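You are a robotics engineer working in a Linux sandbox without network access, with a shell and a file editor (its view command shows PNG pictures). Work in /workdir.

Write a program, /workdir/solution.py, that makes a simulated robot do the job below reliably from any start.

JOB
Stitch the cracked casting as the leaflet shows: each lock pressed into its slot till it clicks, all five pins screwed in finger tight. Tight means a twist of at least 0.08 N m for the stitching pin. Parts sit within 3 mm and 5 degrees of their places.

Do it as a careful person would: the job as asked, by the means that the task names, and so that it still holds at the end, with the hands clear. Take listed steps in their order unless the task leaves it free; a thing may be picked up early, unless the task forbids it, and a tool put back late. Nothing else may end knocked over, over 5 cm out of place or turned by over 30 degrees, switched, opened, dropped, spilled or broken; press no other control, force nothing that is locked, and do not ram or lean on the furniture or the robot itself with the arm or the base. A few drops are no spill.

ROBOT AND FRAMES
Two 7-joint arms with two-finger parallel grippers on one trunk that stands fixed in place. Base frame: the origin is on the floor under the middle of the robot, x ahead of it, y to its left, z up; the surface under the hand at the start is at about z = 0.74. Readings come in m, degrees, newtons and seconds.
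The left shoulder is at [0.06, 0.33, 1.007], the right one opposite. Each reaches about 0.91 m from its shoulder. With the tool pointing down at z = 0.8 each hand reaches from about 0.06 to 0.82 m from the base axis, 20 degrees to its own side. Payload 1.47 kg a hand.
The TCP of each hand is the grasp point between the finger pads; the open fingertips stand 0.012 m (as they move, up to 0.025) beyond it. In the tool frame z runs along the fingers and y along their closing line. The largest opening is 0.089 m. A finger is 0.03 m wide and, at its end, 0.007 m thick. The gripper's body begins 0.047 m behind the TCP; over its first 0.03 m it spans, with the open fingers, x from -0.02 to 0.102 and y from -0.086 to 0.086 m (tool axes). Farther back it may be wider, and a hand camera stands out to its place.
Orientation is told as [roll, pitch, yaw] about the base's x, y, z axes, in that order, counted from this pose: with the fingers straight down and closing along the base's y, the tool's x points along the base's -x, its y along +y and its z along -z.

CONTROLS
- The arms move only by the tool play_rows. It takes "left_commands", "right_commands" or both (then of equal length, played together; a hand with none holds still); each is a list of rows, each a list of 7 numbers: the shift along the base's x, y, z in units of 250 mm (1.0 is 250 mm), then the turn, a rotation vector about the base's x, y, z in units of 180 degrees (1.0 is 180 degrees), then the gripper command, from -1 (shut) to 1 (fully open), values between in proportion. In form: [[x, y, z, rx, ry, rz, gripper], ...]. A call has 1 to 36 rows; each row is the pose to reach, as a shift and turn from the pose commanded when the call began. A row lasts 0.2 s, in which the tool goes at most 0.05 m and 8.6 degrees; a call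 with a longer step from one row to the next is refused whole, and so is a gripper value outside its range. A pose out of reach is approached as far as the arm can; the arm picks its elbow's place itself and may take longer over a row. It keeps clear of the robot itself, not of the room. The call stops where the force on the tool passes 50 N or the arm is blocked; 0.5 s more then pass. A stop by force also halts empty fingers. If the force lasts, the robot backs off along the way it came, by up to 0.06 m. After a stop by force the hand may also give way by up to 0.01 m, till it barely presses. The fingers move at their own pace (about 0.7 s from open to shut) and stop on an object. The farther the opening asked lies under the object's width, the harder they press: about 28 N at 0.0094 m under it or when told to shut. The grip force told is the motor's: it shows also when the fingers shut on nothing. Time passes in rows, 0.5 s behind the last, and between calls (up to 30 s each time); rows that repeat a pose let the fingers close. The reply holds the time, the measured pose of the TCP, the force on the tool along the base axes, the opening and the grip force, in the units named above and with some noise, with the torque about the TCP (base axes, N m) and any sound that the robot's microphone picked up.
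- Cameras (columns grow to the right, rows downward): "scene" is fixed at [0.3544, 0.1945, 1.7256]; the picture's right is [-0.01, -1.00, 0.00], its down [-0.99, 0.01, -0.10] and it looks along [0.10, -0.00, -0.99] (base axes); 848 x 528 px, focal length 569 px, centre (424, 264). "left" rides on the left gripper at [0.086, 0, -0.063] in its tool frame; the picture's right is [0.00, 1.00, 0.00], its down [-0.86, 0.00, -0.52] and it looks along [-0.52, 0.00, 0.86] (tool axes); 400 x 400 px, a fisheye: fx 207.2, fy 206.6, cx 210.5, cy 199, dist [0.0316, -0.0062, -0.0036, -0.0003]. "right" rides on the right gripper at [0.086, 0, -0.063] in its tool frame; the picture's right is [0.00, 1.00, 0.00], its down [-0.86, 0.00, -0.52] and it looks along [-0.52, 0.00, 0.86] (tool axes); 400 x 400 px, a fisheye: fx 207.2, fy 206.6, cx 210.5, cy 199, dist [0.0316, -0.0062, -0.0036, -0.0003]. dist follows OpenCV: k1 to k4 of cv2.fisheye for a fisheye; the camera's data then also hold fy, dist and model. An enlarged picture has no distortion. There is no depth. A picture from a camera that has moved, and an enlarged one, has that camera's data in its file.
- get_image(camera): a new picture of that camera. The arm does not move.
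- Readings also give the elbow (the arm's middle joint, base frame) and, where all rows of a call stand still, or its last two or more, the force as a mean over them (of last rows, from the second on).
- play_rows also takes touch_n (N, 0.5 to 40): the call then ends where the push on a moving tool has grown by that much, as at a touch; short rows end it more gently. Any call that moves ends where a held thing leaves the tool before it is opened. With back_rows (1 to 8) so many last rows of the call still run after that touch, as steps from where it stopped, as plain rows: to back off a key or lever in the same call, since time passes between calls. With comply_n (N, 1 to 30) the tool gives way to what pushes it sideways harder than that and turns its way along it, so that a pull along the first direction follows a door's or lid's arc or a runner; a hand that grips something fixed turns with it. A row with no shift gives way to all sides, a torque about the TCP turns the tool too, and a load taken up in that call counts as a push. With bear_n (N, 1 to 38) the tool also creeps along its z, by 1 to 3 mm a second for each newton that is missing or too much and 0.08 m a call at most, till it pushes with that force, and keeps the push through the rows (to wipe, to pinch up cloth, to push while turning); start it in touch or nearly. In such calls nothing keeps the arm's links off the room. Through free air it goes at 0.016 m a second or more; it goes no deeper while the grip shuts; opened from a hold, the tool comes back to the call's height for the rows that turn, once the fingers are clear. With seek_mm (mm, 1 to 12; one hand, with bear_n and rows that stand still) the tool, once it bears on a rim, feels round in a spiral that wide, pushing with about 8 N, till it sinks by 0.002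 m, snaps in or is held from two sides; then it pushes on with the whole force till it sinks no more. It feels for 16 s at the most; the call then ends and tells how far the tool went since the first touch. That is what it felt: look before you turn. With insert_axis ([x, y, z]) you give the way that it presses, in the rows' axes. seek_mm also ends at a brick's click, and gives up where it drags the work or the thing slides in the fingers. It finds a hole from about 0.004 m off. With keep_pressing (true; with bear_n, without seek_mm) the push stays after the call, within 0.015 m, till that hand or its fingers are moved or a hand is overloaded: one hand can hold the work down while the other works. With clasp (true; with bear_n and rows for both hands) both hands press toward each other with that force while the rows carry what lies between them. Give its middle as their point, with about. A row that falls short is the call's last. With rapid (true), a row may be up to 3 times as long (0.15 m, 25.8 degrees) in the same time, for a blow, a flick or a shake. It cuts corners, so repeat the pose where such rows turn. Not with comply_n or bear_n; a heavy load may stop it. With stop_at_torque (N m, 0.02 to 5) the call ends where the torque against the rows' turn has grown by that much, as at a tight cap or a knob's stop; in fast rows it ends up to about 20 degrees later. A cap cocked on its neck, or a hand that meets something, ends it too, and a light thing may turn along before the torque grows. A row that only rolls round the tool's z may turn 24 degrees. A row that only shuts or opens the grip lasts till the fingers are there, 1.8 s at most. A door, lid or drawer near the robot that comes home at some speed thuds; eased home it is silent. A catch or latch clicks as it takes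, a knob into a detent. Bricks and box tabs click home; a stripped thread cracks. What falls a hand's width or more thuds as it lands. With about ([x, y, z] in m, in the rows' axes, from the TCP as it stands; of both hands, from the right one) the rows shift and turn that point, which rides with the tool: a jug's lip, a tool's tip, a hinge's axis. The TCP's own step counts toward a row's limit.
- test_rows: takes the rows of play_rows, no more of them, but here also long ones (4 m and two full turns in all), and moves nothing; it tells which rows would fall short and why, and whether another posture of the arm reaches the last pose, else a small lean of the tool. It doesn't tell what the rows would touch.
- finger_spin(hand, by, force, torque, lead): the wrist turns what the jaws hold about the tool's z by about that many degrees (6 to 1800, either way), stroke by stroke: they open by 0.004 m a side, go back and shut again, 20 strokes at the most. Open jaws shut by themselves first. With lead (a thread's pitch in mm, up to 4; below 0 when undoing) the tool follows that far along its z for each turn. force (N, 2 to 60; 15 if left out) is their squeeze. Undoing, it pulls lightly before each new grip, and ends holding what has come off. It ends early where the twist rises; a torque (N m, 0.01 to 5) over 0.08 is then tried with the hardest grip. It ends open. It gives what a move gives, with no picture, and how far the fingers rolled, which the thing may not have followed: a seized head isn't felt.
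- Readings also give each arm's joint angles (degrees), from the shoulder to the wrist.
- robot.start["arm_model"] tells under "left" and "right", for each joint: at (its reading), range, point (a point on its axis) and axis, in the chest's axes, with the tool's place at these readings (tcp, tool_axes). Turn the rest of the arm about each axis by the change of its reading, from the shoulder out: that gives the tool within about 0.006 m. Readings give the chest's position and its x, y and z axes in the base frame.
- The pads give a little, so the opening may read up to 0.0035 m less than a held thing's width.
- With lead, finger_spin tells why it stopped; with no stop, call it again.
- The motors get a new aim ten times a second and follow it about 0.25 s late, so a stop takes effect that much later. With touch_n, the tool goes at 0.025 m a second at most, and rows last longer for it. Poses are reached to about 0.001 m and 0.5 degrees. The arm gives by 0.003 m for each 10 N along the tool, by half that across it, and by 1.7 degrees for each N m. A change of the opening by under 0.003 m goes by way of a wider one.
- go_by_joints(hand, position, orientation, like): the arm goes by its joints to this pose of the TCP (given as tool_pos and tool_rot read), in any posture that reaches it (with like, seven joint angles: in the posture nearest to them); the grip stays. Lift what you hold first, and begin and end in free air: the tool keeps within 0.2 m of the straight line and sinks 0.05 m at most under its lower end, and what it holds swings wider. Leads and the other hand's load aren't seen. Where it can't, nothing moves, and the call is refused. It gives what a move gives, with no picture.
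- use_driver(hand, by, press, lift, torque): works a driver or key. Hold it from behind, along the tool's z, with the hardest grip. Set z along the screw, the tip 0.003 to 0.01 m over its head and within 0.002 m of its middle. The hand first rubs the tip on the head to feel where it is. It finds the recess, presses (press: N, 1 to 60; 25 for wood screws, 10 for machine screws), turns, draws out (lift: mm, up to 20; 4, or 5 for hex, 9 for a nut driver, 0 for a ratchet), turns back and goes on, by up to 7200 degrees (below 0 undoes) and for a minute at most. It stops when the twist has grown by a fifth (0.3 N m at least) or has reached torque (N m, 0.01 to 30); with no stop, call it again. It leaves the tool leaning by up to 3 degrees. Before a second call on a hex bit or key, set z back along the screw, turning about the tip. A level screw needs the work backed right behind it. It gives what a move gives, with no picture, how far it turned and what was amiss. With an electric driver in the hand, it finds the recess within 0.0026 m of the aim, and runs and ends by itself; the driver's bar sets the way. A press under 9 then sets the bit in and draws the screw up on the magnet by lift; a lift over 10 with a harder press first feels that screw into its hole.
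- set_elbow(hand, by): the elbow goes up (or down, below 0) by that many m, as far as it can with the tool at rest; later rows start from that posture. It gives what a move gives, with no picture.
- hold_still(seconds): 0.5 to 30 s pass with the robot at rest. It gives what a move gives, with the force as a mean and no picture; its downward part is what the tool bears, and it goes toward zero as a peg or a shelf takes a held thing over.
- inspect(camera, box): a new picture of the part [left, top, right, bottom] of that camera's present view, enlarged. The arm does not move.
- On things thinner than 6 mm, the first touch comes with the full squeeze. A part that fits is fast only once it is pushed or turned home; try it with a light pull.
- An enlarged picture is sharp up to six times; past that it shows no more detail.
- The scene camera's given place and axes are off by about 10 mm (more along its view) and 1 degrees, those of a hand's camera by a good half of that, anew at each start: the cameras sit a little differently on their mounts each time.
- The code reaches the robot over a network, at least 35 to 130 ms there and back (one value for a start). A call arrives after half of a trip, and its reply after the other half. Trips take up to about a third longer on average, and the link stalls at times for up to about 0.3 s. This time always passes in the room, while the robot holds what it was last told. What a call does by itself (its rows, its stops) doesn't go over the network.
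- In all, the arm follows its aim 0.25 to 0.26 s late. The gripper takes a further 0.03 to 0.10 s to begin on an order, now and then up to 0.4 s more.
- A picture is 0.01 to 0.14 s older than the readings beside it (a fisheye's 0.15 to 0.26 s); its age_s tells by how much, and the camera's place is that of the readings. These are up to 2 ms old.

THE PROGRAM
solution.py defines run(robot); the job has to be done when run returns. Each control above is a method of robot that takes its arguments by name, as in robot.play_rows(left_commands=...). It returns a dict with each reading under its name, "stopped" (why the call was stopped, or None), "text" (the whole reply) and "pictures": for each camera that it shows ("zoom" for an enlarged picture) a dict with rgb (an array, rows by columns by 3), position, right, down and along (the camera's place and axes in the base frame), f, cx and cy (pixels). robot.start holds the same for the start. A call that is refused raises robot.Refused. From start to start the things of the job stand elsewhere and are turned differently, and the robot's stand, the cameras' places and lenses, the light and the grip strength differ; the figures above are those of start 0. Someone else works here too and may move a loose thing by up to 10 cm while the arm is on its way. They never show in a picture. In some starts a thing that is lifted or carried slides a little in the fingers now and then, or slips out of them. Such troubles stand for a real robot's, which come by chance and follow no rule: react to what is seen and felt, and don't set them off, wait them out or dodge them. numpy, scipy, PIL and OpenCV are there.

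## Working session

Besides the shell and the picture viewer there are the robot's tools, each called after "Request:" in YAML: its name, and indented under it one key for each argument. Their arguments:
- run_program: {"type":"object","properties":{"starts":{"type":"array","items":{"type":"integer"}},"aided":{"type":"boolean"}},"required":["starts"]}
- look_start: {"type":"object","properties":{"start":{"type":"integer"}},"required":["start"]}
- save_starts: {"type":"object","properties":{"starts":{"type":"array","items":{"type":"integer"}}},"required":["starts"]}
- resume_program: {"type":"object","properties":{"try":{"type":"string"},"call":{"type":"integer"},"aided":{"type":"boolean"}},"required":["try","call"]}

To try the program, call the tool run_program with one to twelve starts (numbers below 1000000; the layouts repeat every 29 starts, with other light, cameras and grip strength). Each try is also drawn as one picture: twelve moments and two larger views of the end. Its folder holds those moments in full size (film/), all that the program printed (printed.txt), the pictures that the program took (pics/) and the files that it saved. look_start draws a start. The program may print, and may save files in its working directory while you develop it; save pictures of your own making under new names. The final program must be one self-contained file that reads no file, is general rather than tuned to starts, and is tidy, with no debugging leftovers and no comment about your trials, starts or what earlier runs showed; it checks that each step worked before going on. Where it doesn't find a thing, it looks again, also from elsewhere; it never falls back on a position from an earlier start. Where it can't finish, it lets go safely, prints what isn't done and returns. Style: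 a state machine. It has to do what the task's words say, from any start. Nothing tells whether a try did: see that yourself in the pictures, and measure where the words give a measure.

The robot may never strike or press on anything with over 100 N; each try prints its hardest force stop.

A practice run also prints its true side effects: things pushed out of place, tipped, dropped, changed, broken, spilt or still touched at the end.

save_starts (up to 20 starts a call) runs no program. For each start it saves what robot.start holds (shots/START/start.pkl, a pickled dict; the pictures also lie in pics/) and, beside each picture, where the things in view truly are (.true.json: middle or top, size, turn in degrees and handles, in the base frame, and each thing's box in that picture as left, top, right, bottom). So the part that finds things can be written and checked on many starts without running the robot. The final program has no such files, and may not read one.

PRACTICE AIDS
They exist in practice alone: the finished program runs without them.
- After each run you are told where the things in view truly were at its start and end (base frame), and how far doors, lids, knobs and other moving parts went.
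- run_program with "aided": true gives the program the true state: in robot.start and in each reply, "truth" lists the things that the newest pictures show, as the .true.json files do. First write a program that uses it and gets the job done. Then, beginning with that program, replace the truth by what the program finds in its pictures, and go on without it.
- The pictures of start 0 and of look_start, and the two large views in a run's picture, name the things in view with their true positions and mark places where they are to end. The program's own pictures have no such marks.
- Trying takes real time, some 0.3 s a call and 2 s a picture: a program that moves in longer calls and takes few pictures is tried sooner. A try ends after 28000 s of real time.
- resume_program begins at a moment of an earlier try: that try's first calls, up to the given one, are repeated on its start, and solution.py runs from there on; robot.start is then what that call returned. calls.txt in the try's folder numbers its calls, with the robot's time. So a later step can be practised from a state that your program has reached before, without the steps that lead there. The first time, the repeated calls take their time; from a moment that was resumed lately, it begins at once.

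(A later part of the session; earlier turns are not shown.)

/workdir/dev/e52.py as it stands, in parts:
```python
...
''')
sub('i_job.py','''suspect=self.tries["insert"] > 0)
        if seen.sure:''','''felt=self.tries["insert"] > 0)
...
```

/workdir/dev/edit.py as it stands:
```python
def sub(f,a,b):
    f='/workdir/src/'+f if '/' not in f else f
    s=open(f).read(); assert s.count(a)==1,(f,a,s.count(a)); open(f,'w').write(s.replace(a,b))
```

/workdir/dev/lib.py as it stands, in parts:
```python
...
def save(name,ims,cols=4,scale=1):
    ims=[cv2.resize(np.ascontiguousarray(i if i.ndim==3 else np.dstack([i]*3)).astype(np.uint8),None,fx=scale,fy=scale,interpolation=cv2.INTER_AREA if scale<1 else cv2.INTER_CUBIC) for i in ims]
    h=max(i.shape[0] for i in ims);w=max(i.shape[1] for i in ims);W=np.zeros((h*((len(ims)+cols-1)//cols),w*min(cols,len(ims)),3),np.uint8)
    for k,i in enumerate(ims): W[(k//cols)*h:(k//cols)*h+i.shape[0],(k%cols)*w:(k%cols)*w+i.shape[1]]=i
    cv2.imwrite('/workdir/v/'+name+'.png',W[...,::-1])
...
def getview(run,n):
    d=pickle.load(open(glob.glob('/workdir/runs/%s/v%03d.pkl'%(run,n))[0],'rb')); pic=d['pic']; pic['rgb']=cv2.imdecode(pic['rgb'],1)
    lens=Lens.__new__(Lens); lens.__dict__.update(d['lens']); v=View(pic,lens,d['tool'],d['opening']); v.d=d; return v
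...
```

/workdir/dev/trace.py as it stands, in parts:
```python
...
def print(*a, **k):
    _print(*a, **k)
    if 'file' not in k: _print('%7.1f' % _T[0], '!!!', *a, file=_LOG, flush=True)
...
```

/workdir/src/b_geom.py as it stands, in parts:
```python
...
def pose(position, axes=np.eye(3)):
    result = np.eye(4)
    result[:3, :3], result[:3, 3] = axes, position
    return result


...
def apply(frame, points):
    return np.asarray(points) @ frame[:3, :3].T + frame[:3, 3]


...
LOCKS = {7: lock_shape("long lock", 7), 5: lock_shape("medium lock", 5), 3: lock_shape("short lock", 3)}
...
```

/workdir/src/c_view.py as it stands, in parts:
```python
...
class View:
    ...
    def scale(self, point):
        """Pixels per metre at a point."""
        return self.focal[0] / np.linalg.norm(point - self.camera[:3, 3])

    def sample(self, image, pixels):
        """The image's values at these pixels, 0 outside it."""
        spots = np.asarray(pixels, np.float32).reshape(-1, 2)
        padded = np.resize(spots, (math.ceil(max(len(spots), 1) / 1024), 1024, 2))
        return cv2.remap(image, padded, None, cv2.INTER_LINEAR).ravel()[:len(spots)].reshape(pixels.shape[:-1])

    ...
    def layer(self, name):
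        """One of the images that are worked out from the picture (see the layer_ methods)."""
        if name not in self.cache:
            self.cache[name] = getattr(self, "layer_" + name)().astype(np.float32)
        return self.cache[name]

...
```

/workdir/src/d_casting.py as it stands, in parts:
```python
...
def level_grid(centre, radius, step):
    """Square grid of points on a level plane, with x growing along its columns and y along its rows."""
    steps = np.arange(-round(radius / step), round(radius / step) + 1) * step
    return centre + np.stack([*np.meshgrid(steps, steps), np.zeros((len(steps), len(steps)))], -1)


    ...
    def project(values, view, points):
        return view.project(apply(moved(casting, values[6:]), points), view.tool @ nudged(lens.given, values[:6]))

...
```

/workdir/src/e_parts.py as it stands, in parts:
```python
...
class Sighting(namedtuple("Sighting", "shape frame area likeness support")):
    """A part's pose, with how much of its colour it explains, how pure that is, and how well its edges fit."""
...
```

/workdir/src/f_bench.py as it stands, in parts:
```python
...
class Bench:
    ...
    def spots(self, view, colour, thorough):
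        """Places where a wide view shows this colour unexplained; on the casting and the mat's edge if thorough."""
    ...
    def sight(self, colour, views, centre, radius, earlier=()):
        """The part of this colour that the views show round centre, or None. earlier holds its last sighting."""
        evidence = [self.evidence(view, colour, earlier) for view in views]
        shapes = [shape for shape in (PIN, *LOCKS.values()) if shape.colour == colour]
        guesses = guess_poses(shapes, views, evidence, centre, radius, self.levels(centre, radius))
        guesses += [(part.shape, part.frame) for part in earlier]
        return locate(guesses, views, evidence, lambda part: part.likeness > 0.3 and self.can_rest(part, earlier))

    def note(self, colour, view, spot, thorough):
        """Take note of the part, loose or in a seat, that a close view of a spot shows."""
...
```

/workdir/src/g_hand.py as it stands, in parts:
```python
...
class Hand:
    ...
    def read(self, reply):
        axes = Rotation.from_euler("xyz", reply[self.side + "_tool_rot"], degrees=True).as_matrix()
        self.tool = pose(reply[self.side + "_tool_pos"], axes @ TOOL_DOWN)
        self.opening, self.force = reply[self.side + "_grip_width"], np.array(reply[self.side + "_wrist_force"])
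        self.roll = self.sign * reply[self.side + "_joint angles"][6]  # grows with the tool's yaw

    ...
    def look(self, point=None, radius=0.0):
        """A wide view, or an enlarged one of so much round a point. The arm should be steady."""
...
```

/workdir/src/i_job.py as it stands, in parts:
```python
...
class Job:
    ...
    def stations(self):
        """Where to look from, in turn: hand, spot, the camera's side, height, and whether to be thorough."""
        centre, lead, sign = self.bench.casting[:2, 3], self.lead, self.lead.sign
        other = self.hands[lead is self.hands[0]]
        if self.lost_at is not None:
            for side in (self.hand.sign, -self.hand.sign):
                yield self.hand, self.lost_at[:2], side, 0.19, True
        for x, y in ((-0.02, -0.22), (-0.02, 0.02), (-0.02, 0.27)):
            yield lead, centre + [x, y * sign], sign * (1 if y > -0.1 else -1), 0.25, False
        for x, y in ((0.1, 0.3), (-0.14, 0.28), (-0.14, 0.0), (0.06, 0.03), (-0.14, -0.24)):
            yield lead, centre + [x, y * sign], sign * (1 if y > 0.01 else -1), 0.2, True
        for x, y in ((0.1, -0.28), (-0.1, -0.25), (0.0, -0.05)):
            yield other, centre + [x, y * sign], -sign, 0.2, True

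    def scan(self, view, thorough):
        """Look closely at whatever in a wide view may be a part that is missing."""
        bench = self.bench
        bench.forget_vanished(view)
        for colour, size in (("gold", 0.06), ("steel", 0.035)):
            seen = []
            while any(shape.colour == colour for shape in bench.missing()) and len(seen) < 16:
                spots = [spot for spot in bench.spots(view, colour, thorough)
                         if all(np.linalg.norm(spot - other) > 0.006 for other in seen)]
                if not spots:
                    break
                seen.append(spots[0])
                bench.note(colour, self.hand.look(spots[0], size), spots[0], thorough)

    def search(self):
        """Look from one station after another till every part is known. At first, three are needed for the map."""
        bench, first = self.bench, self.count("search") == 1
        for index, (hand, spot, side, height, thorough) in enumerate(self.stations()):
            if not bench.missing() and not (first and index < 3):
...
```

View /workdir/v/a.png

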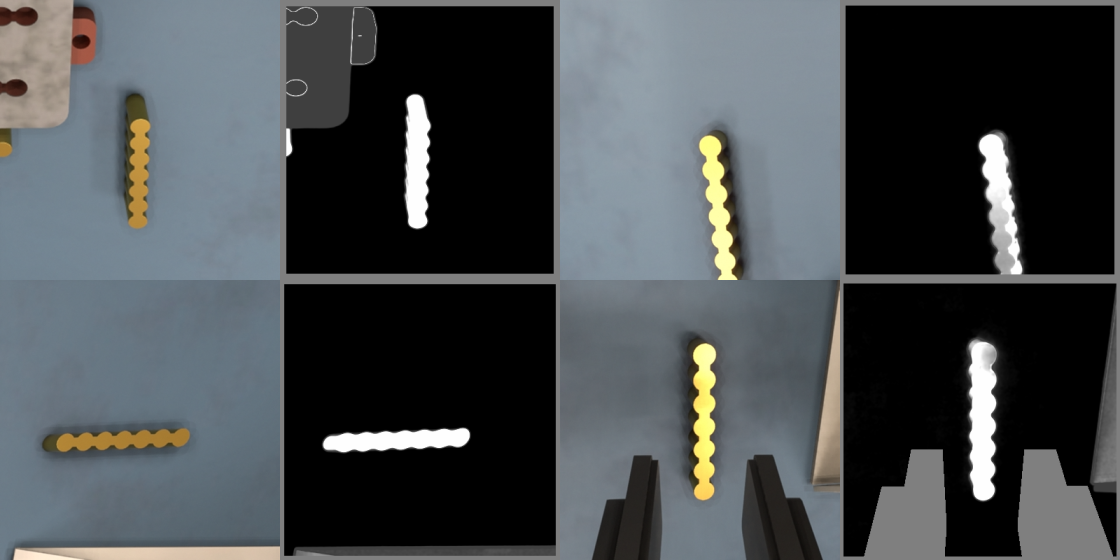

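```bash
cd /workdir/dev; cat > e54.py <<'EOF'
from edit import sub
sub('i_job.py','''                seen.append(spots[0])
                bench.note(colour, self.hand.look(spots[0], size), spots[0], thorough)
''','''                seen.append(spots[0])
                spot, close = spots[0], self.hand.look(spots[0], size)
                glimpse = bench.sight(colour, [close], spot, 0.022)
                if glimpse is not None and math.hypot(*(glimpse.middle - spot)[:2]) > 0.008:
                    spot, close = glimpse.middle, self.hand.look(glimpse.middle, size)
                bench.note(colour, close, spot, thorough)
''')
sub('i_job.py','''        centre, lead, sign = self.bench.casting[:2, 3], self.lead, self.lead.sign
        other = self.hands[lead is self.hands[0]]
''','''        lead, other, sign = self.lead, self.hands[self.lead is self.hands[0]], self.lead.sign
        centre = self.bench.casting[:2, 3] + np.array([0.015, 0.025]) * (self.tries["search"] % 3 - 1)
''')
EOF
python3 e54.py; cd ..; python3 dev/brief.py '016_*' | cut -c1-300 | grep "<<\|SEEK\|SET_DOWN\|####\|tilt" | grep -v "All six"; grep "locate_seated.*pin" runs/016_start12/log.txt | cut -c1-200
```

```text
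##### 016_start11
 363 c263 l [l medium c7.0 p0 b0] <<PICK: the medium lock has slipped out>> RECOVER SEARCH
 566 c404 l [l short c2.1 p0 b0] held(0.83|-0.0 -0.1 -0.2|0.0 -0.0 -0.1) SEEK snap
##### 016_start12
 218 c163 l [l short c2.3 p0 b0] held(0.89|-0.2 -0.1 0.1|-0.0 0.0 -0.1) SEEK snap
 267 c187 l [l short c5.5 p0 b10] held(0.87|-0.1 -0.1 -0.5|-0.0 0.1 0.0) SEEK snap
##### 016_start13
 238 c186 l [l short c4.2 p0 b0] held(0.85|-0.1 0.0 -0.3|0.0 0.1 -0.0) SEEK snap
 293 c213 l [l pin c2.9 p0 b0] held(0.91|-0.2 -0.0 -0.2|-0.0 -0.3 -2.3) SEEK
##### 016_start15
 437 c340 r LEAVE <<Not done: long lock 2, medium lock 1, medium lock 2, short lock 1, short lock 2, pin 1, pin 2, pin 3, pin 4, pin 5>> end   441.1 
##### 016_start16
  74 c64 l [l long c2.4 p0 b0] held(0.83|-0.0 -0.0 0.3|0.0 -0.2 -0.1) SEEK snap
 129 c88 l [l long c2.0 p0 b0] held(0.83|-0.0 -0.0 0.0|0.0 -0.4 -0.1) SEEK snap
 164 c113 l [l medium c2.3 p0 b0] held(0.89|-0.0 0.0 0.5|0.0 -0.2 0.0) SEEK snap
 278 c185 l [l short c4.6 p12 b0] <<PICK: the short lock has slipped out>> RECOVER SEARCH
 298 c199 l [l short c5.0 p12 b0] thud <<CARRY: the short lock has slipped out>> RECOVER SEARCH
 329 c219 l [l short c3.8 p0 b0] held(0.77|-0.1 -0.1 0.3|0.0 0.0 -0.0) <<VERIFY: short lock 1 is not fast yet, -0.3 mm over its place>> RECOVER
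##### 016_start17
  93 c72 l [l long c1.7 p0 b0] <<CARRY: the long lock has slipped out>> RECOVER SEARCH
 121 c90 l [l long c2.4 p0 b0] held(0.47|0.0 0.2 0.2|-0.0 -0.2 -0.1) SEEK snap
 226 c161 l [l medium c1.5 p0 b0] <<PICK: the fingers shut to 0 mm, not on the medium lock>> RECOVER SEARCH
 277 c198 l [l medium c1.5 p0 b0] held(0.67|-0.0 0.0 -0.1|0.0 -0.0 -0.1) SEEK snap
##### 016_start20
  88 c70 l [l long c1.9 p0 b0] held(0.67|0.1 -0.3 1.0|0.0 -0.5 -0.2) SEEK snap
 161 c122 l [l medium c2.2 p0 b0] held(0.82|0.0 -0.2 0.2|-0.0 -0.1 -0.0) SEEK snap
 633 c380 l [l pin c3.6 p0 b0] held(0.99|-0.2 -0.0 0.1|-0.0 -0.3 5.0) SEEK
##### 016_start21
  87 c71 l [l long c2.1 p0 b0] held(0.68|-0.2 -0.1 0.0|-0.0 -0.0 -0.3) SEEK snap
 210 c141 l [l medium c2.2 p0 b0] held(0.71|0.0 -0.2 0.3|0.0 -0.1 -0.4) SEEK snap
 299 c197 l [l short c2.2 p0 b0] <<PICK: the fingers shut to 0 mm, not on the short lock>> RECOVER SEARCH
##### 016_start28
  80 c67 l [l long c1.6 p0 b0] <<CARRY: the long lock has slipped out>> RECOVER SEARCH
 108 c84 l [l long c1.6 p0 b0] <<CARRY: the long lock has slipped out>> RECOVER SEARCH
 177 c130 l [l long c5.5 p24 b0] held(0.60|-0.5 -0.1 0.2|0.0 -0.0 -0.1) held(0.56|-0.3 0.0 -0.1|-0.1 -0.1 0.1) SEEK snap
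 378 c271 l [l pin c4.1 p0 b0] held(0.57|-0.1 0.0 -0.1|-0.0 -0.1 -1.3) SEEK
 506 c325 l [l pin c4.1 p0 b0] <<PICK: the pin has slipped out>> RECOVER SEARCH
 948 c535 r [l pin tilt90.0 c12.6 p45 b-0] held(0.54|-0.1 0.0 -0.1|-0.4 -0.0 -0.4) held(0.57|0.1 0.0 0.2|-0.6 -0.1 -0.6) held(0.60|0.3 -0.0 0.3|-4.7 -0.0 -4.8)
##### 016_start4
 113 c88 l [l long c2.3 p0 b0] held(0.66|-0.0 0.0 0.3|0.0 -0.5 -0.1) SEEK snap
 267 c189 l [l short c2.3 p0 b0] held(0.86|-0.1 0.0 -2.4|-0.0 0.0 -0.0) held(0.97|-0.0 -0.0 0.1|-0.0 -0.1 0.0) held(0.94|-0.1 -0.0 0.0|0.0 -0.0 0.0) held(0.99|-0.1 0.0 0.0|-0.0 -0.0 0.0) SET_DOWN SEARCH
##### 016_start8
  78 c64 l [l long c2.5 p0 b0] <<CARRY: the long lock has slipped out>> RECOVER SEARCH
 218 c152 l [l medium c1.8 p0 b0] held(0.72|0.1 0.0 0.2|-0.0 -0.3 -0.1) SEEK snap
##### 016_start9
 115 c88 l [l long c5.6 p0 b10] held(0.63|0.1 0.1 -0.6|-0.0 -0.5 -0.5) SEEK snap
 184 c136 l [l medium c7.5 p24 b0] held(0.83|0.1 -0.1 0.3|0.0 0.0 -0.0) SEEK snap
 260 c192 l [l short c2.7 p0 b0] held(0.85|-0.1 -0.0 0.2|-0.0 0.0 0.0) SEEK snap
  433.0    locate_seated ('pin (0.5249 0.2040 0.7831|0.0 0.0 -20.3) like 0.46 sup 1.00', 'TRUE stitch err [-0.1 -0.   0.3] yaw -111.0 tilt 0') 0.3s
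  542.0    locate_seated ('pin (0.5281 0.1620 0.7830|0.0 0.0 40.4) like 0.48 sup 1.00', 'TRUE stitch err [ 0.1 -0.   0.3] yaw -50.0 tilt 0') 0.3s
  655.4    locate_seated ('pin (0.5368 0.1200 0.7831|0.0 0.0 -15.7) like 0.51 sup 1.00', 'TRUE stitch err [-0.2  0.   0.4] yaw 72.0 tilt 0') 0.3s
  761.0    locate_seated ('pin (0.5418 0.0782 0.7829|0.0 0.0 37.5) like 0.48 sup 1.00', 'TRUE stitch err [-0.2  0.2  0.1] yaw -172.0 tilt 0') 0.3s
  791.0    locate_seated ('pin (0.5357 0.0360 0.7917|0.0 0.0 23.7) like 0.76 sup 0.91', 'TRUE stitch err [-0.3  0.  -0.1] yaw 51.0 tilt 0') 0.2s
  878.9    locate_seated ('pin (0.5358 0.0361 0.7829|0.0 0.0 20.6) like 0.48 sup 0.99', 'TRUE stitch err [-0.2  0.1  0.2] yaw 51.0 tilt 0') 0.2s
```

```bash
cd /workdir; awk '$1>=280 && $1<=312' runs/016_start4/log.txt | cut -c1-220 | grep -v "hold_\|look " | head -36; echo; awk '$1>=340 && $1<=385' runs/016_start16/log.txt | cut -c1-240 | grep -v "hold_\|look " | sed -n '/== INSERT/,$p' | head -30
```

```text
  281.8    199 l play_ 7  [0.5391, 0.0597, 0.8194] [0.1, -0.2, 179.7] w 0.0101 F [-0.6, 0.2, 0.4] Mz 0.0 j7 28/29 
  281.8    place short lock 1 cost 1.6 (0.5378 0.0569 0.7922|180.0 0.0 -0.0)
  281.8 == ALIGN left call 199 done 5
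  282.9    locate_held ('short lock (0.5389 0.0596 0.7992|-0.1 0.2 -0.3) like 0.97 sup 0.86', 'moved', [-0.1, 0.0, -2.4], [-0.0, 0.0, -0.0], 'TRUE short  err [-0.1 -0.4  0.2] yaw -90.0 tilt 1') 0.0s
  282.9    refit_casting ([0.15, 0.13, 0.0], np.float64(-0.01)) 0.0s
  282.9    place None cost 10.0 (0.5060 0.3220 0.7682|-180.0 0.0 30.0)
  282.9 == CARRY left call 201 done 5
  287.1    203 l play_ 12  [0.5052, 0.3205, 0.7843] [-0.4, 0.2, -149.9] w 0.0101 F [-0.2, 0.4, -0.9] Mz -0.03 j7 28/32 
  287.1    place None cost 10.0 (0.5060 0.3220 0.7682|-180.0 0.0 30.0)
  287.1 == ALIGN left call 203 done 5
  288.1    locate_held ('short lock (0.5051 0.3207 0.7639|0.4 -0.1 30.1) like 0.96 sup 0.97', 'moved', [-0.0, -0.0, 0.1], [-0.0, -0.1, 0.0], 'TRUE short  err [ 0.1 -0.3 -0.1] yaw -60.0 tilt 1') 0.1s
  288.1    place None cost 10.0 (0.3861 0.3221 0.7683|-180.0 -0.0 30.0)
  288.1 == CARRY left call 205 done 5
  289.7    207 l play_ 3  [0.3828, 0.3223, 0.7858] [0.3, -0.3, -149.9] w 0.0101 F [-1.1, 0.2, -1.2] Mz -0.01 j7 33/31 
  289.7    place None cost 10.0 (0.3861 0.3221 0.7683|-180.0 -0.0 30.0)
  289.7 == ALIGN left call 207 done 5
  290.8    locate_held ('short lock (0.3824 0.3221 0.7652|-0.2 0.3 29.9) like 0.96 sup 0.94', 'moved', [-0.1, -0.0, 0.0], [0.0, -0.0, 0.0], 'TRUE short  err [0.4 0.1 0.2] yaw -60.0 tilt 1') 0.0s
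  290.8    place None cost 10.0 (0.5061 0.3220 0.7683|180.0 -0.0 30.1)
  290.8 == CARRY left call 209 done 5
  292.2    211 l play_ 3  [0.5107, 0.3229, 0.7894] [-0.1, 0.1, -150.0] w 0.0101 F [-0.3, -0.1, -0.9] Mz 0.01 j7 26/31 
  292.2    place None cost 10.0 (0.5061 0.3220 0.7683|180.0 -0.0 30.1)
  292.2 == ALIGN left call 211 done 5
  293.3    locate_held ('short lock (0.5103 0.3230 0.7691|0.0 -0.1 29.9) like 0.97 sup 0.99', 'moved', [-0.1, 0.0, 0.0], [-0.0, -0.0, 0.0], 'TRUE short  err [ 0.3 -0.   0.1] yaw -60.0 tilt 0') 0.1s
  293.3    place None cost 10.0 (0.5062 0.3221 0.7683|-180.0 -0.0 30.1)
  293.3 == SET_DOWN left call 213 done 5
  294.8    214 l play_ 4 {'touch_n': 4} [0.5058, 0.3209, 0.7745] [0.0, 0.1, -150.0] w 0.0101 F [1.0, -0.7, -0.7] Mz -0.01 j7 26/31 
  297.1    215 l play_ 8 {'touch_n': 3} [0.5046, 0.3211, 0.7683] [0.0, 0.1, -150.0] w 0.0101 F [-0.6, -0.4, 0.3] Mz -0.02 j7 26/31 ["stopped in row 8 (left hand): the force on the tool changed by as much as was asked; th
  298.1    216 l play_ 1  [0.5046, 0.3211, 0.7683] [0.0, 0.1, -150.0] w 0.0196 F [-0.3, -0.4, 0.1] Mz 0.02 j7 26/31 
  299.4    217 l play_ 4  [0.5043, 0.3197, 0.8319] [0.0, 0.1, -150.0] w 0.0196 F [0.0, 0.7, 0.0] Mz 0.02 j7 29/31 
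  299.4 == SEARCH left call 217 done 5
  301.9    219 l play_ 9  [0.5048, 0.2479, 0.932] [0.1, 9.9, -89.8] w 0.0889 F [0.4, -0.5, 0.6] Mz -0.01 j7 110/106 
  303.0    locate ('short lock (0.5046 0.3212 0.7481|0.0 0.0 29.8) like 0.97 sup 0.51', 'TRUE short  err [-0.4  0.2  0.1] yaw -60.0 tilt 0') 0.0s
  303.0    map casting (0.5321 0.1200 0.7660|0.0 0.0 -0.0) leaflet (0.6840 0.1402 0.7400|0.0 0.0 -1.0) rack (0.5439 -0.1160 0.7490|0.0 0.0 3.0) mat ('(0.5960 0.1419 0.7400|0.0 0.0 -0.0)', array([0.296, 0.374, 0.   ])) mi
  303.0 == CHOOSE left call 222 done 5
  303.0    grip left short lock (0.5046 0.3212 0.7481|0.0 0.0 29.8) like 0.97 sup 0.51 cost 6.1 width 0.0100 open 0.026 pitch 24 bank -0 held [-11.   -0.   23.4] cpu 2.0
  303.0 == EXAMINE left call 222 done 5

  345.0 == INSERT left call 230 done 5
  347.3    231 l play_ 4 {'touch_n': 5} [0.5939, 0.1058, 0.8041] [0.0, 0.1, 180.0] w 0.01 F [0.4, -0.8, -1.0] Mz 0.01 j7 36/23 
  348.1    232 l play_ 1  [0.5947, 0.1079, 0.805] [0.0, 0.1, 180.0] w 0.01 F [-0.6, -0.3, -0.6] Mz -0.01 j7 36/23 
  348.9    233 l play_ 1  [0.5946, 0.1077, 0.8049] [0.0, 0.1, 180.0] w 0.01 F [0.4, 0.2, -0.1] Mz -0.01 j7 36/23 
  352.3    234 l play_ 14 {'touch_n': 9} [0.5948, 0.1075, 0.7924] [0.0, 0.1, 180.0] w 0.01 F [0.7, 0.2, -0.2] Mz 0.0 j7 37/23 
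  353.2    235 l play_ 1  [0.5947, 0.1071, 0.7915] [0.2, -0.3, 180.0] w 0.0201 F [0.0, 0.0, -0.6] Mz 0.06 j7 36/23 
  354.0    236 l play_ 1  [0.5948, 0.1087, 0.8114] [0.1, -0.3, -180.0] w 0.0201 F [0.6, 0.7, 0.5] Mz 0.0 j7 36/22 
  354.0 == PRESS left call 236 done 5
  355.2    237 l play_ 3  [0.5881, 0.1059, 0.8114] [0.0, -0.2, 179.9] w 0.0 F [0.0, 0.1, 0.9] Mz 0.0 j7 36/23 
  359.5    238 l play_ 23 {'touch_n': 20} [0.5887, 0.1052, 0.7975] [-0.3, 0.1, 179.9] w 0.0 F [-0.3, 0.6, 0.9] Mz 0.01 j7 37/23 ["stopped in row 19 (left hand): the force on the tool changed by as much as was asked; the commanded pose now l
  360.9    239 l play_ 4  [0.5874, 0.1065, 0.8613] [-0.3, 0.2, 179.9] w 0.0 F [-0.1, 0.1, 0.1] Mz 0.02 j7 34/23 
  360.9 == VERIFY left call 239 done 5
  363.0    refit_casting ([1.29, -0.41, 0.0], np.float64(0.06)) 0.2s
  363.0    locate_seated ('short lock (0.5892 0.1070 0.7647|0.0 0.0 -0.1) like 0.79 sup 0.99', 'TRUE short  err [ 1.2 -0.  -0.3] yaw 90.0 tilt 180') 0.1s
  363.0 !!! VERIFY: short lock 1 is not fast yet, -0.3 mm over its place
  363.0 == RECOVER left call 242 done 5
  363.0 == CHOOSE left call 242 done 5
  363.0 == PRESS left call 242 done 5
  364.4    244 l play_ 2  [0.5896, 0.1066, 0.8104] [0.0, -0.2, 179.9] w 0.0 F [-0.7, -0.6, 0.4] Mz 0.03 j7 35/23 
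  369.0    245 l play_ 23 {'touch_n': 26} [0.5897, 0.1068, 0.7972] [0.0, -0.2, 179.9] w 0.0 F [0.0, -0.2, 0.1] Mz 0.03 j7 36/23 ["stopped in row 20 (left hand): the force on the tool changed by as much as was asked; the commanded pose now l
  370.4    246 l play_ 4  [0.5895, 0.107, 0.8622] [0.0, -0.1, 179.9] w 0.0 F [-0.2, -0.7, -0.5] Mz -0.02 j7 33/23 
  370.4 == VERIFY left call 246 done 5
  371.5    refit_casting ([-0.17, -0.06, 0.0], np.float64(0.0)) 0.1s
  371.5    locate_seated ('short lock (0.5891 0.1069 0.7648|0.0 0.0 -0.2) like 0.79 sup 0.99', 'TRUE short  err [ 1.1 -0.1 -0.2] yaw 90.0 tilt 180') 0.1s
  371.5 == CHOOSE left call 248 done 6
  371.5    grip left pin (0.6086 0.0032 0.7710|0.0 0.0 -0.1) like 0.78 sup 0.99 cost 2.2 width 0.0125 open 0.029 pitch 0 bank 0 held [ 0.   0.  20.9] cpu 6.5
  371.5 == EXAMINE left call 248 done 6
  379.6    250 l play_ 3  [0.6102, 0.0052, 0.8571] [-0.2, -0.2, -179.9] w 0.028 F [0.7, 1.0, -0.1] Mz -0.02 j7 41/31 
  381.7    locate ('pin (0.6083 0.0032 0.7710|0.0 0.0 -0.6) like 0.95 sup 1.00', 'TRUE stitch err [0.3 0.2 0.2] yaw 90.0 tilt 0') 0.1s
  381.7    grip left pin (0.6083 0.0032 0.7710|0.0 0.0 -0.6) like 0.95 sup 1.00 cost 3.3 width 0.0125 open 0.029 pitch 0 bank 0 held [ 0.   0.  20.9] cpu 1.6
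```

```bash
cd /workdir; grep -h "tilt 1[0-9][0-9]" runs/*/log.txt | grep -v "locate_seated" | cut -c1-180 | head; grep -B1 "locate.*tilt 180" runs/016_start16/log.txt | cut -c1-100 | grep look; grep -B1 "locate .*short" runs/016_start16/log.txt | cut -c1-100 | grep look
```

```text
  329.1    locate ('short lock (0.6672 0.2899 0.7479|0.0 0.0 -6.6) like 0.86 sup 0.86', 'TRUE short  err [-0.8 -0.1 -0.1] yaw 83.0 tilt 180') 0.1s
  334.5    locate ('short lock (0.6681 0.2904 0.7478|0.0 0.0 -6.9) like 0.83 sup 0.89', 'TRUE short  err [ 0.1  0.4 -0.2] yaw 83.0 tilt 180') 0.1s
  345.0    locate_held ('short lock (0.5878 0.1089 0.7927|-0.0 -0.1 0.0) like 0.91 sup 0.77', 'moved', [-0.1, -0.1, 0.3], [0.0, 0.0, -0.0], 'TRUE short  err [ 0.8 -0.1 -0.3] yaw 90
  329.1    look 44 call 219 [0.666 0.288 0.755]
  334.5    look 45 call 223 [0.667 0.29  0.748]
  345.0    look 46 call 230 [0.588 0.109 0.783]
   74.0    look 21 call 63 [0.769 0.502 0.755]
   74.0    look 22 call 64 [0.407 0.515 0.755]
  251.6    look 35 call 168 [0.406 0.516 0.748]
  284.5    look 38 call 189 [0.771 0.502 0.748]
  298.0    look 40 call 199 [0.781 0.499 0.755]
  306.0    look 41 call 204 [0.781 0.499 0.748]
  329.1    look 44 call 219 [0.666 0.288 0.755]
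  334.5    look 45 call 223 [0.667 0.29  0.748]
```

```bash
cd /workdir/dev; cat > t25.py <<'EOF'
from lib import *
ims=[]
for n in (45,46,35,38):
    v=getview('016_start16',n); ims+=[v.picture['rgb'][100:300,100:300]]
save('a',ims,4,1.5)
EOF
python3 t25.py
```

```text
(no output)
```

View /workdir/v/a.png

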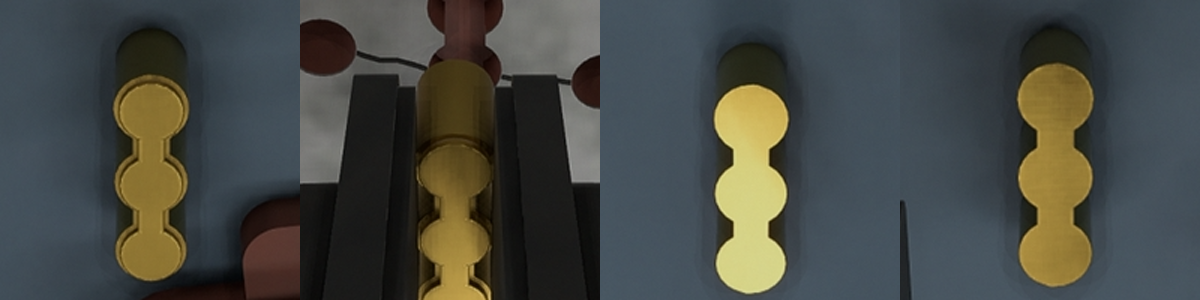

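```bash
cd /workdir; cat > dev/seeks.py <<'EOF'
import glob,re,sys,numpy as np
for f in sorted(glob.glob('/workdir/runs/%s/log.txt'%sys.argv[1])):
    L=open(f).read().split('\n')
    P=lambda l:np.array([float(x) for x in re.search(r'\[(-?0\.\d+, -?\d\.[\de-]+, \d\.\d+)\]',l)[1].split(',')])
    for i,l in enumerate(L):
        if '   place ' in l and 'None' not in l: place=l; goal=np.array([float(x) for x in re.search(r'\((\S+) (\S+) (\S+)\|',l).groups()])
        if 'locate_held' in l: err=re.search(r'err \[(.*?)\] yaw (\S+)',l)
        if 'seek_mm' in l:
            print(f.split('/')[-2][4:],place.split()[2:5],'before',(1000*(P(L[i-1])-goal)).round(1),'after',(1000*(P(l)-goal)).round(1),'dt %.0f'%(float(l.split()[0])-float(L[i-1].split()[0])),'helderr',err and err.groups(), re.search(r"\['?\"?([^\[]*)$",l)[1][:60])
EOF
python3 dev/seeks.py '016*'
```

```text
start11 ['short', 'lock', '2'] before [ 0.1 -0.1  3. ] after [-0.8  1.  -1.3] dt 17 helderr (' 0.   0.2 -0.4', '-90.0') -0.0008, 0.0009, -0.0038]']
start12 ['short', 'lock', '2'] before [0.4 0.  3.2] after [ 0.8 -0.7 -1.1] dt 17 helderr ('-0.  -0.3 -0.3', '90.0') 0.0002, -0.0005, 0.0001]']
start12 ['short', 'lock', '1'] before [ 0.2 -0.1  3.3] after [-0.3  1.1 -0.9] dt 17 helderr ('-0.7  0.  -0.5', '90.0') -0.0003, 0.0012, 0.0001]']
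start13 ['short', 'lock', '1'] before [0.4 0.  4. ] after [-0.7  0.8 -1.1] dt 17 helderr ('-0.3  0.2  0.5', '-90.0') -0.0009, 0.0008, 0.0001]']
start13 ['pin', '1', 'cost'] before [0.9 0.1 3.7] after [-0.2  0.   0.2] dt 7 helderr ('-0.5 -0.2 -0.5', '-170.0') -0.0005, 0.0001, -0.0002]', 'stopped in row 3 (left hand): i
start16 ['long', 'lock', '1'] before [0.2 0.  1.4] after [ 0.4 -0.5 -1. ] dt 17 helderr ('-0.5  0.3 -0.6', '90.0') 0.0002, -0.0001, 0.0]']
start16 ['long', 'lock', '2'] before [0.2 0.  4. ] after [-0.8 -0.1 -1.1] dt 2 helderr ('-0.2  0.2 -0.5', '-90.0') -0.001, 0.0002, -0.005]', 'stopped in row 3 (left hand): it 
start16 ['medium', 'lock', '1'] before [0.4 0.2 2.9] after [-0.4  0.7 -1.2] dt 17 helderr ('-0.7 -0.5 -0.2', '-90.0') -0.0008, 0.0008, 0.0]']
start17 ['long', 'lock', '2'] before [ 0.3 -0.5  4.6] after [ 0.5 -0.5 -1.1] dt 18 helderr (' 0.4 -0.1 -0.3', '-90.0') 0.0001, 0.0, 0.0]']
start17 ['medium', 'lock', '1'] before [0.1 0.4 3.6] after [ 0.5  0.6 -1. ] dt 18 helderr ('-0.3 -0.2  0.2', '90.0') 0.0001, 0.0001, 0.0]']
start20 ['long', 'lock', '2'] before [-0.5  0.1  4.5] after [-1.6 -0.2 -1.1] dt 3 helderr ('-0.7  0.7 -1.3', '90.0') -0.0012, -0.0001, -0.0054]', 'stopped in row 3 (left hand): 
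start20 ['medium', 'lock', '2'] before [ 0.1 -0.1  3.7] after [-0.8  0.9 -0.9] dt 17 helderr ('-0.1 -0.   0.1', '90.0') -0.0011, 0.0009, 0.0003]']
start20 ['pin', '4', 'cost'] before [0.4 1.2 4.3] after [-0.2 -0.6 -0.8] dt 18 helderr ('-0.5  0.1 -1. ', '-110.0') 0.0001, -0.0001, -0.0005]']
start21 ['long', 'lock', '2'] before [0.3 0.1 2.7] after [ 0.6  0.1 -1. ] dt 17 helderr ('-0.1 -0.   0.3', '-90.0') 0.0001, 0.0005, 0.0001]']
start21 ['medium', 'lock', '1'] before [ 0.1 -0.3  3.4] after [ 0.3 -0.1 -1. ] dt 17 helderr ('0.1 0.5 0.1', '-90.0') 0.0001, 0.0002, -0.0045]']
start28 ['long', 'lock', '1'] before [-0.2  0.6  2. ] after [ 0.2  0.2 -1.1] dt 10 helderr ('-0.2  0.1 -1. ', '-91.0') 0.0005, -0.0006, 0.0001]', 'stopped in row 3 (left hand): it
start28 ['pin', '1', 'cost'] before [ 0.5 -0.7  4.4] after [ 0.6 -0.5  0. ] dt 17 helderr ('0.4 0.6 0.1', '-50.0') 0.0002, -0.0003, 0.0]', 'stopped in row 3 (left hand): it sa
start4 ['long', 'lock', '1'] before [ 0.  -0.1  4.1] after [ 0.1 -0.3 -1.2] dt 17 helderr ('-0.4 -0.  -0.9', '-90.0') 0.0001, 0.0, 0.0]']
start8 ['medium', 'lock', '2'] before [-0.1 -0.4  4.9] after [-1.2 -0.2 -1.1] dt 18 helderr ('-0.3  0.2 -0.4', '90.0') -0.0012, 0.0003, 0.0002]']
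start9 ['long', 'lock', '2'] before [ 0.2 -0.1  4.5] after [-0.2  0.  -1. ] dt 3 helderr ('-0.2 -0.1 -0.6', '90.0') -0.0006, 0.0004, -0.0054]', 'stopped in row 3 (left hand): i
start9 ['medium', 'lock', '1'] before [0.9 0.1 4.8] after [-0.3  0.3 -1.1] dt 3 helderr (' 0.6 -0.2  0. ', '-90.0') -0.0014, 0.0, -0.006]', 'stopped in row 3 (left hand): it sa
start9 ['short', 'lock', '2'] before [ 0.3 -1.   3.8] after [-1.2 -0.1 -1. ] dt 7 helderr ('-0.4  0.2 -0. ', '90.0') -0.0015, 0.0008, 0.0003]', 'stopped in row 3 (left hand): it
```

```bash
cd /workdir/dev; cat > t26.py <<'EOF'
from lib import *
import glob,re,sys
def step_sign(part,view):
    rim=part.shape.top_rim; insets=np.arange(-0.0016,0.0006,0.0001)
    pts=rim[:,None,:3]+insets[:,None]*rim[:,None,3:]
    px=view.project(apply(part.frame,pts)); seen=view.sample(view.layer('clear'),px).min(1)>0.9
    sh=view.sample(view.layer('rgb')[0],px[seen]); sh=sh/(np.median(sh[:,0])+1)
    beyond=np.maximum.accumulate(sh[:,::-1],1)[:,::-1]
    dip=np.where(beyond>0.75,beyond-sh,0)[:,3:].max(1)
    return np.percentile(dip,[50,70,85]),view.scale(part.middle)/1000
R=[]
for f in sorted(glob.glob('/workdir/runs/%s/log.txt'%sys.argv[1])):
    run=f.split('/')[-2]; st=None
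    for l in open(f):
        m=re.search(r'look (\d+) call',l)
        if m: n=int(m[1])
        m=re.search(r'== (\w+)',l)
        if m: st=m[1]
        m=re.search(r"locate \('([\w ]+ lock) \((\S+) (\S+) (\S+)\|(\S+) (\S+) (\S+)\) like (\S+) sup (\S+)', 'TRUE.*tilt (\d+)",l)
        if m and abs(float(m[5]))<5 and abs(float(m[6]))<5 and float(m[9])>0.5:
            shape={s.name:s for s in LOCKS.values()}[m[1]]
            F=pose([float(m[i]) for i in (2,3,4)],Rotation.from_euler('xyz',[float(m[i]) for i in (5,6,7)],degrees=True).as_matrix())
            d,sc=step_sign(Sighting(shape,F,1,1,1),getview(run,n)); R.append((st=='EXAMINE',int(m[10]),*d,sc))
            if int(m[10])>90 or d[1]>0.06: print(run,n,st,m[1],m[10],d.round(2),'%.1f'%sc)
R=np.array(R)
for k in (0,1):
    r=R[(R[:,0]==k)&(R[:,1]<20)]; print(k,len(r),r[:,2:].max(0).round(2),np.percentile(r[:,2:],90,axis=0).round(2))
EOF
python3 t26.py '01[3-6]*'
```

```text
016_start16 44 SEARCH short lock 180 [0. 0. 0.] 3.0
016_start16 45 EXAMINE short lock 180 [0.01 0.04 0.13] 4.8
0 219 [0.   0.01 0.02 3.17] [0.   0.   0.   2.97]
1 183 [0.02 0.04 0.06 4.92] [0.   0.01 0.02 4.8 ]
```

```bash
cd /workdir/dev; cat > t27.py <<'EOF'
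from lib import *
import re
ims=[]
for run,N in (('016_start16',45),('016_start16',44),('016_start16',35),('016_start16',38)):
  for l in open('/workdir/runs/%s/log.txt'%run):
    m=re.search(r'look (\d+) call',l)
    if m: n=int(m[1])
    m=re.search(r"locate \('([\w ]+ lock) \((\S+) (\S+) (\S+)\|(\S+) (\S+) (\S+)\) like (\S+) sup (\S+)', 'TRUE.*tilt (\d+)",l)
    if m and n==N:
        shape={s.name:s for s in LOCKS.values()}[m[1]]
        F=pose([float(m[i]) for i in (2,3,4)],Rotation.from_euler('xyz',[float(m[i]) for i in (5,6,7)],degrees=True).as_matrix())
        v=getview(run,n); pts=apply(F,level_grid(np.array([0,0,0.008]),0.018,0.00008))
        im=np.dstack([v.sample(np.float32(v.picture['rgb'][...,i]),v.project(pts)) for i in range(3)])
        for p in shape.top_rim[::2]: im[int(round(p[1]/0.00008))+225,int(round(p[0]/0.00008))+225]=(0,255,0)
        ims.append(im[130:320])
save('a',ims,2,1.3)
EOF
python3 t27.py
```

```text
(no output)
```

View /workdir/v/a.png

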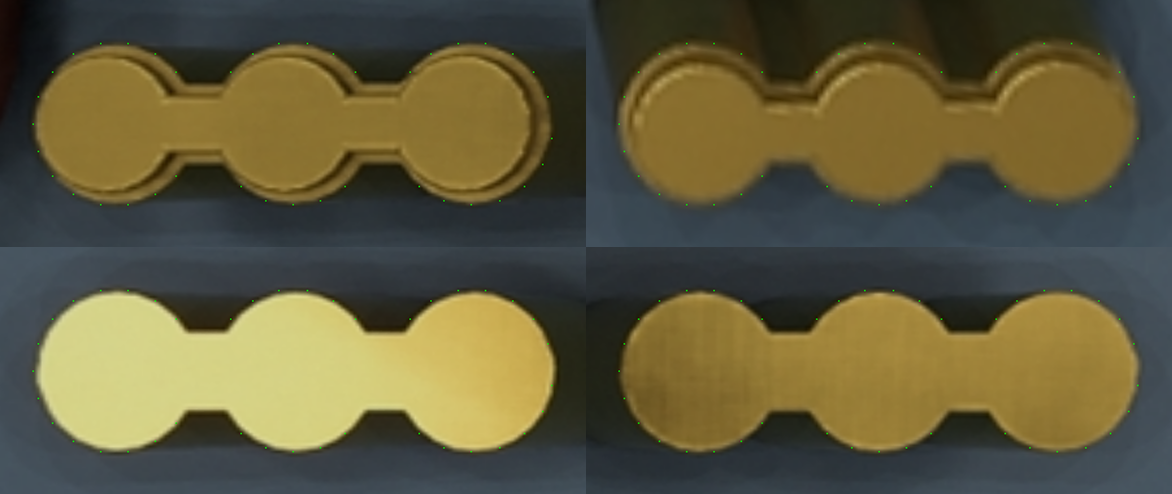

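```bash
cd /workdir/dev; python3 - <<'EOF'
s=open('t26.py').read()
a=s.index('def step_sign'); b=s.index('R=[]')
s=s[:a]+'''def step_sign(part,view):
    red=np.float32(view.picture['rgb'][...,0]); size=2*round(0.0007*view.scale(part.middle))+1
    lines=cv2.morphologyEx(red,cv2.MORPH_BLACKHAT,cv2.getStructuringElement(cv2.MORPH_ELLIPSE,(size,size)))
    rim=part.shape.top_rim
    px=view.project(apply(part.frame,rim[:,None,:3]-np.arange(0.0004,0.0015,0.0001)[:,None]*rim[:,None,3:]))
    d=(view.sample(lines*view.layer('clear'),px)/(np.median(view.sample(red,px))+1)).max(1)
    return np.percentile(d,[60,80,90]),view.scale(part.middle)/1000
'''+s[b:].replace('d[1]>0.06','d[1]>0.075')
open('t26.py','w').write(s)
EOF
python3 t26.py '01[3-6]*'
```

```text
016_start16 44 SEARCH short lock 180 [0.11 0.31 0.44] 3.0
016_start16 45 EXAMINE short lock 180 [0.36 0.47 0.51] 4.8
0 219 [0.02 0.03 0.04 3.17] [0.01 0.02 0.02 2.97]
1 183 [0.03 0.06 0.08 4.92] [0.02 0.03 0.04 4.8 ]
```

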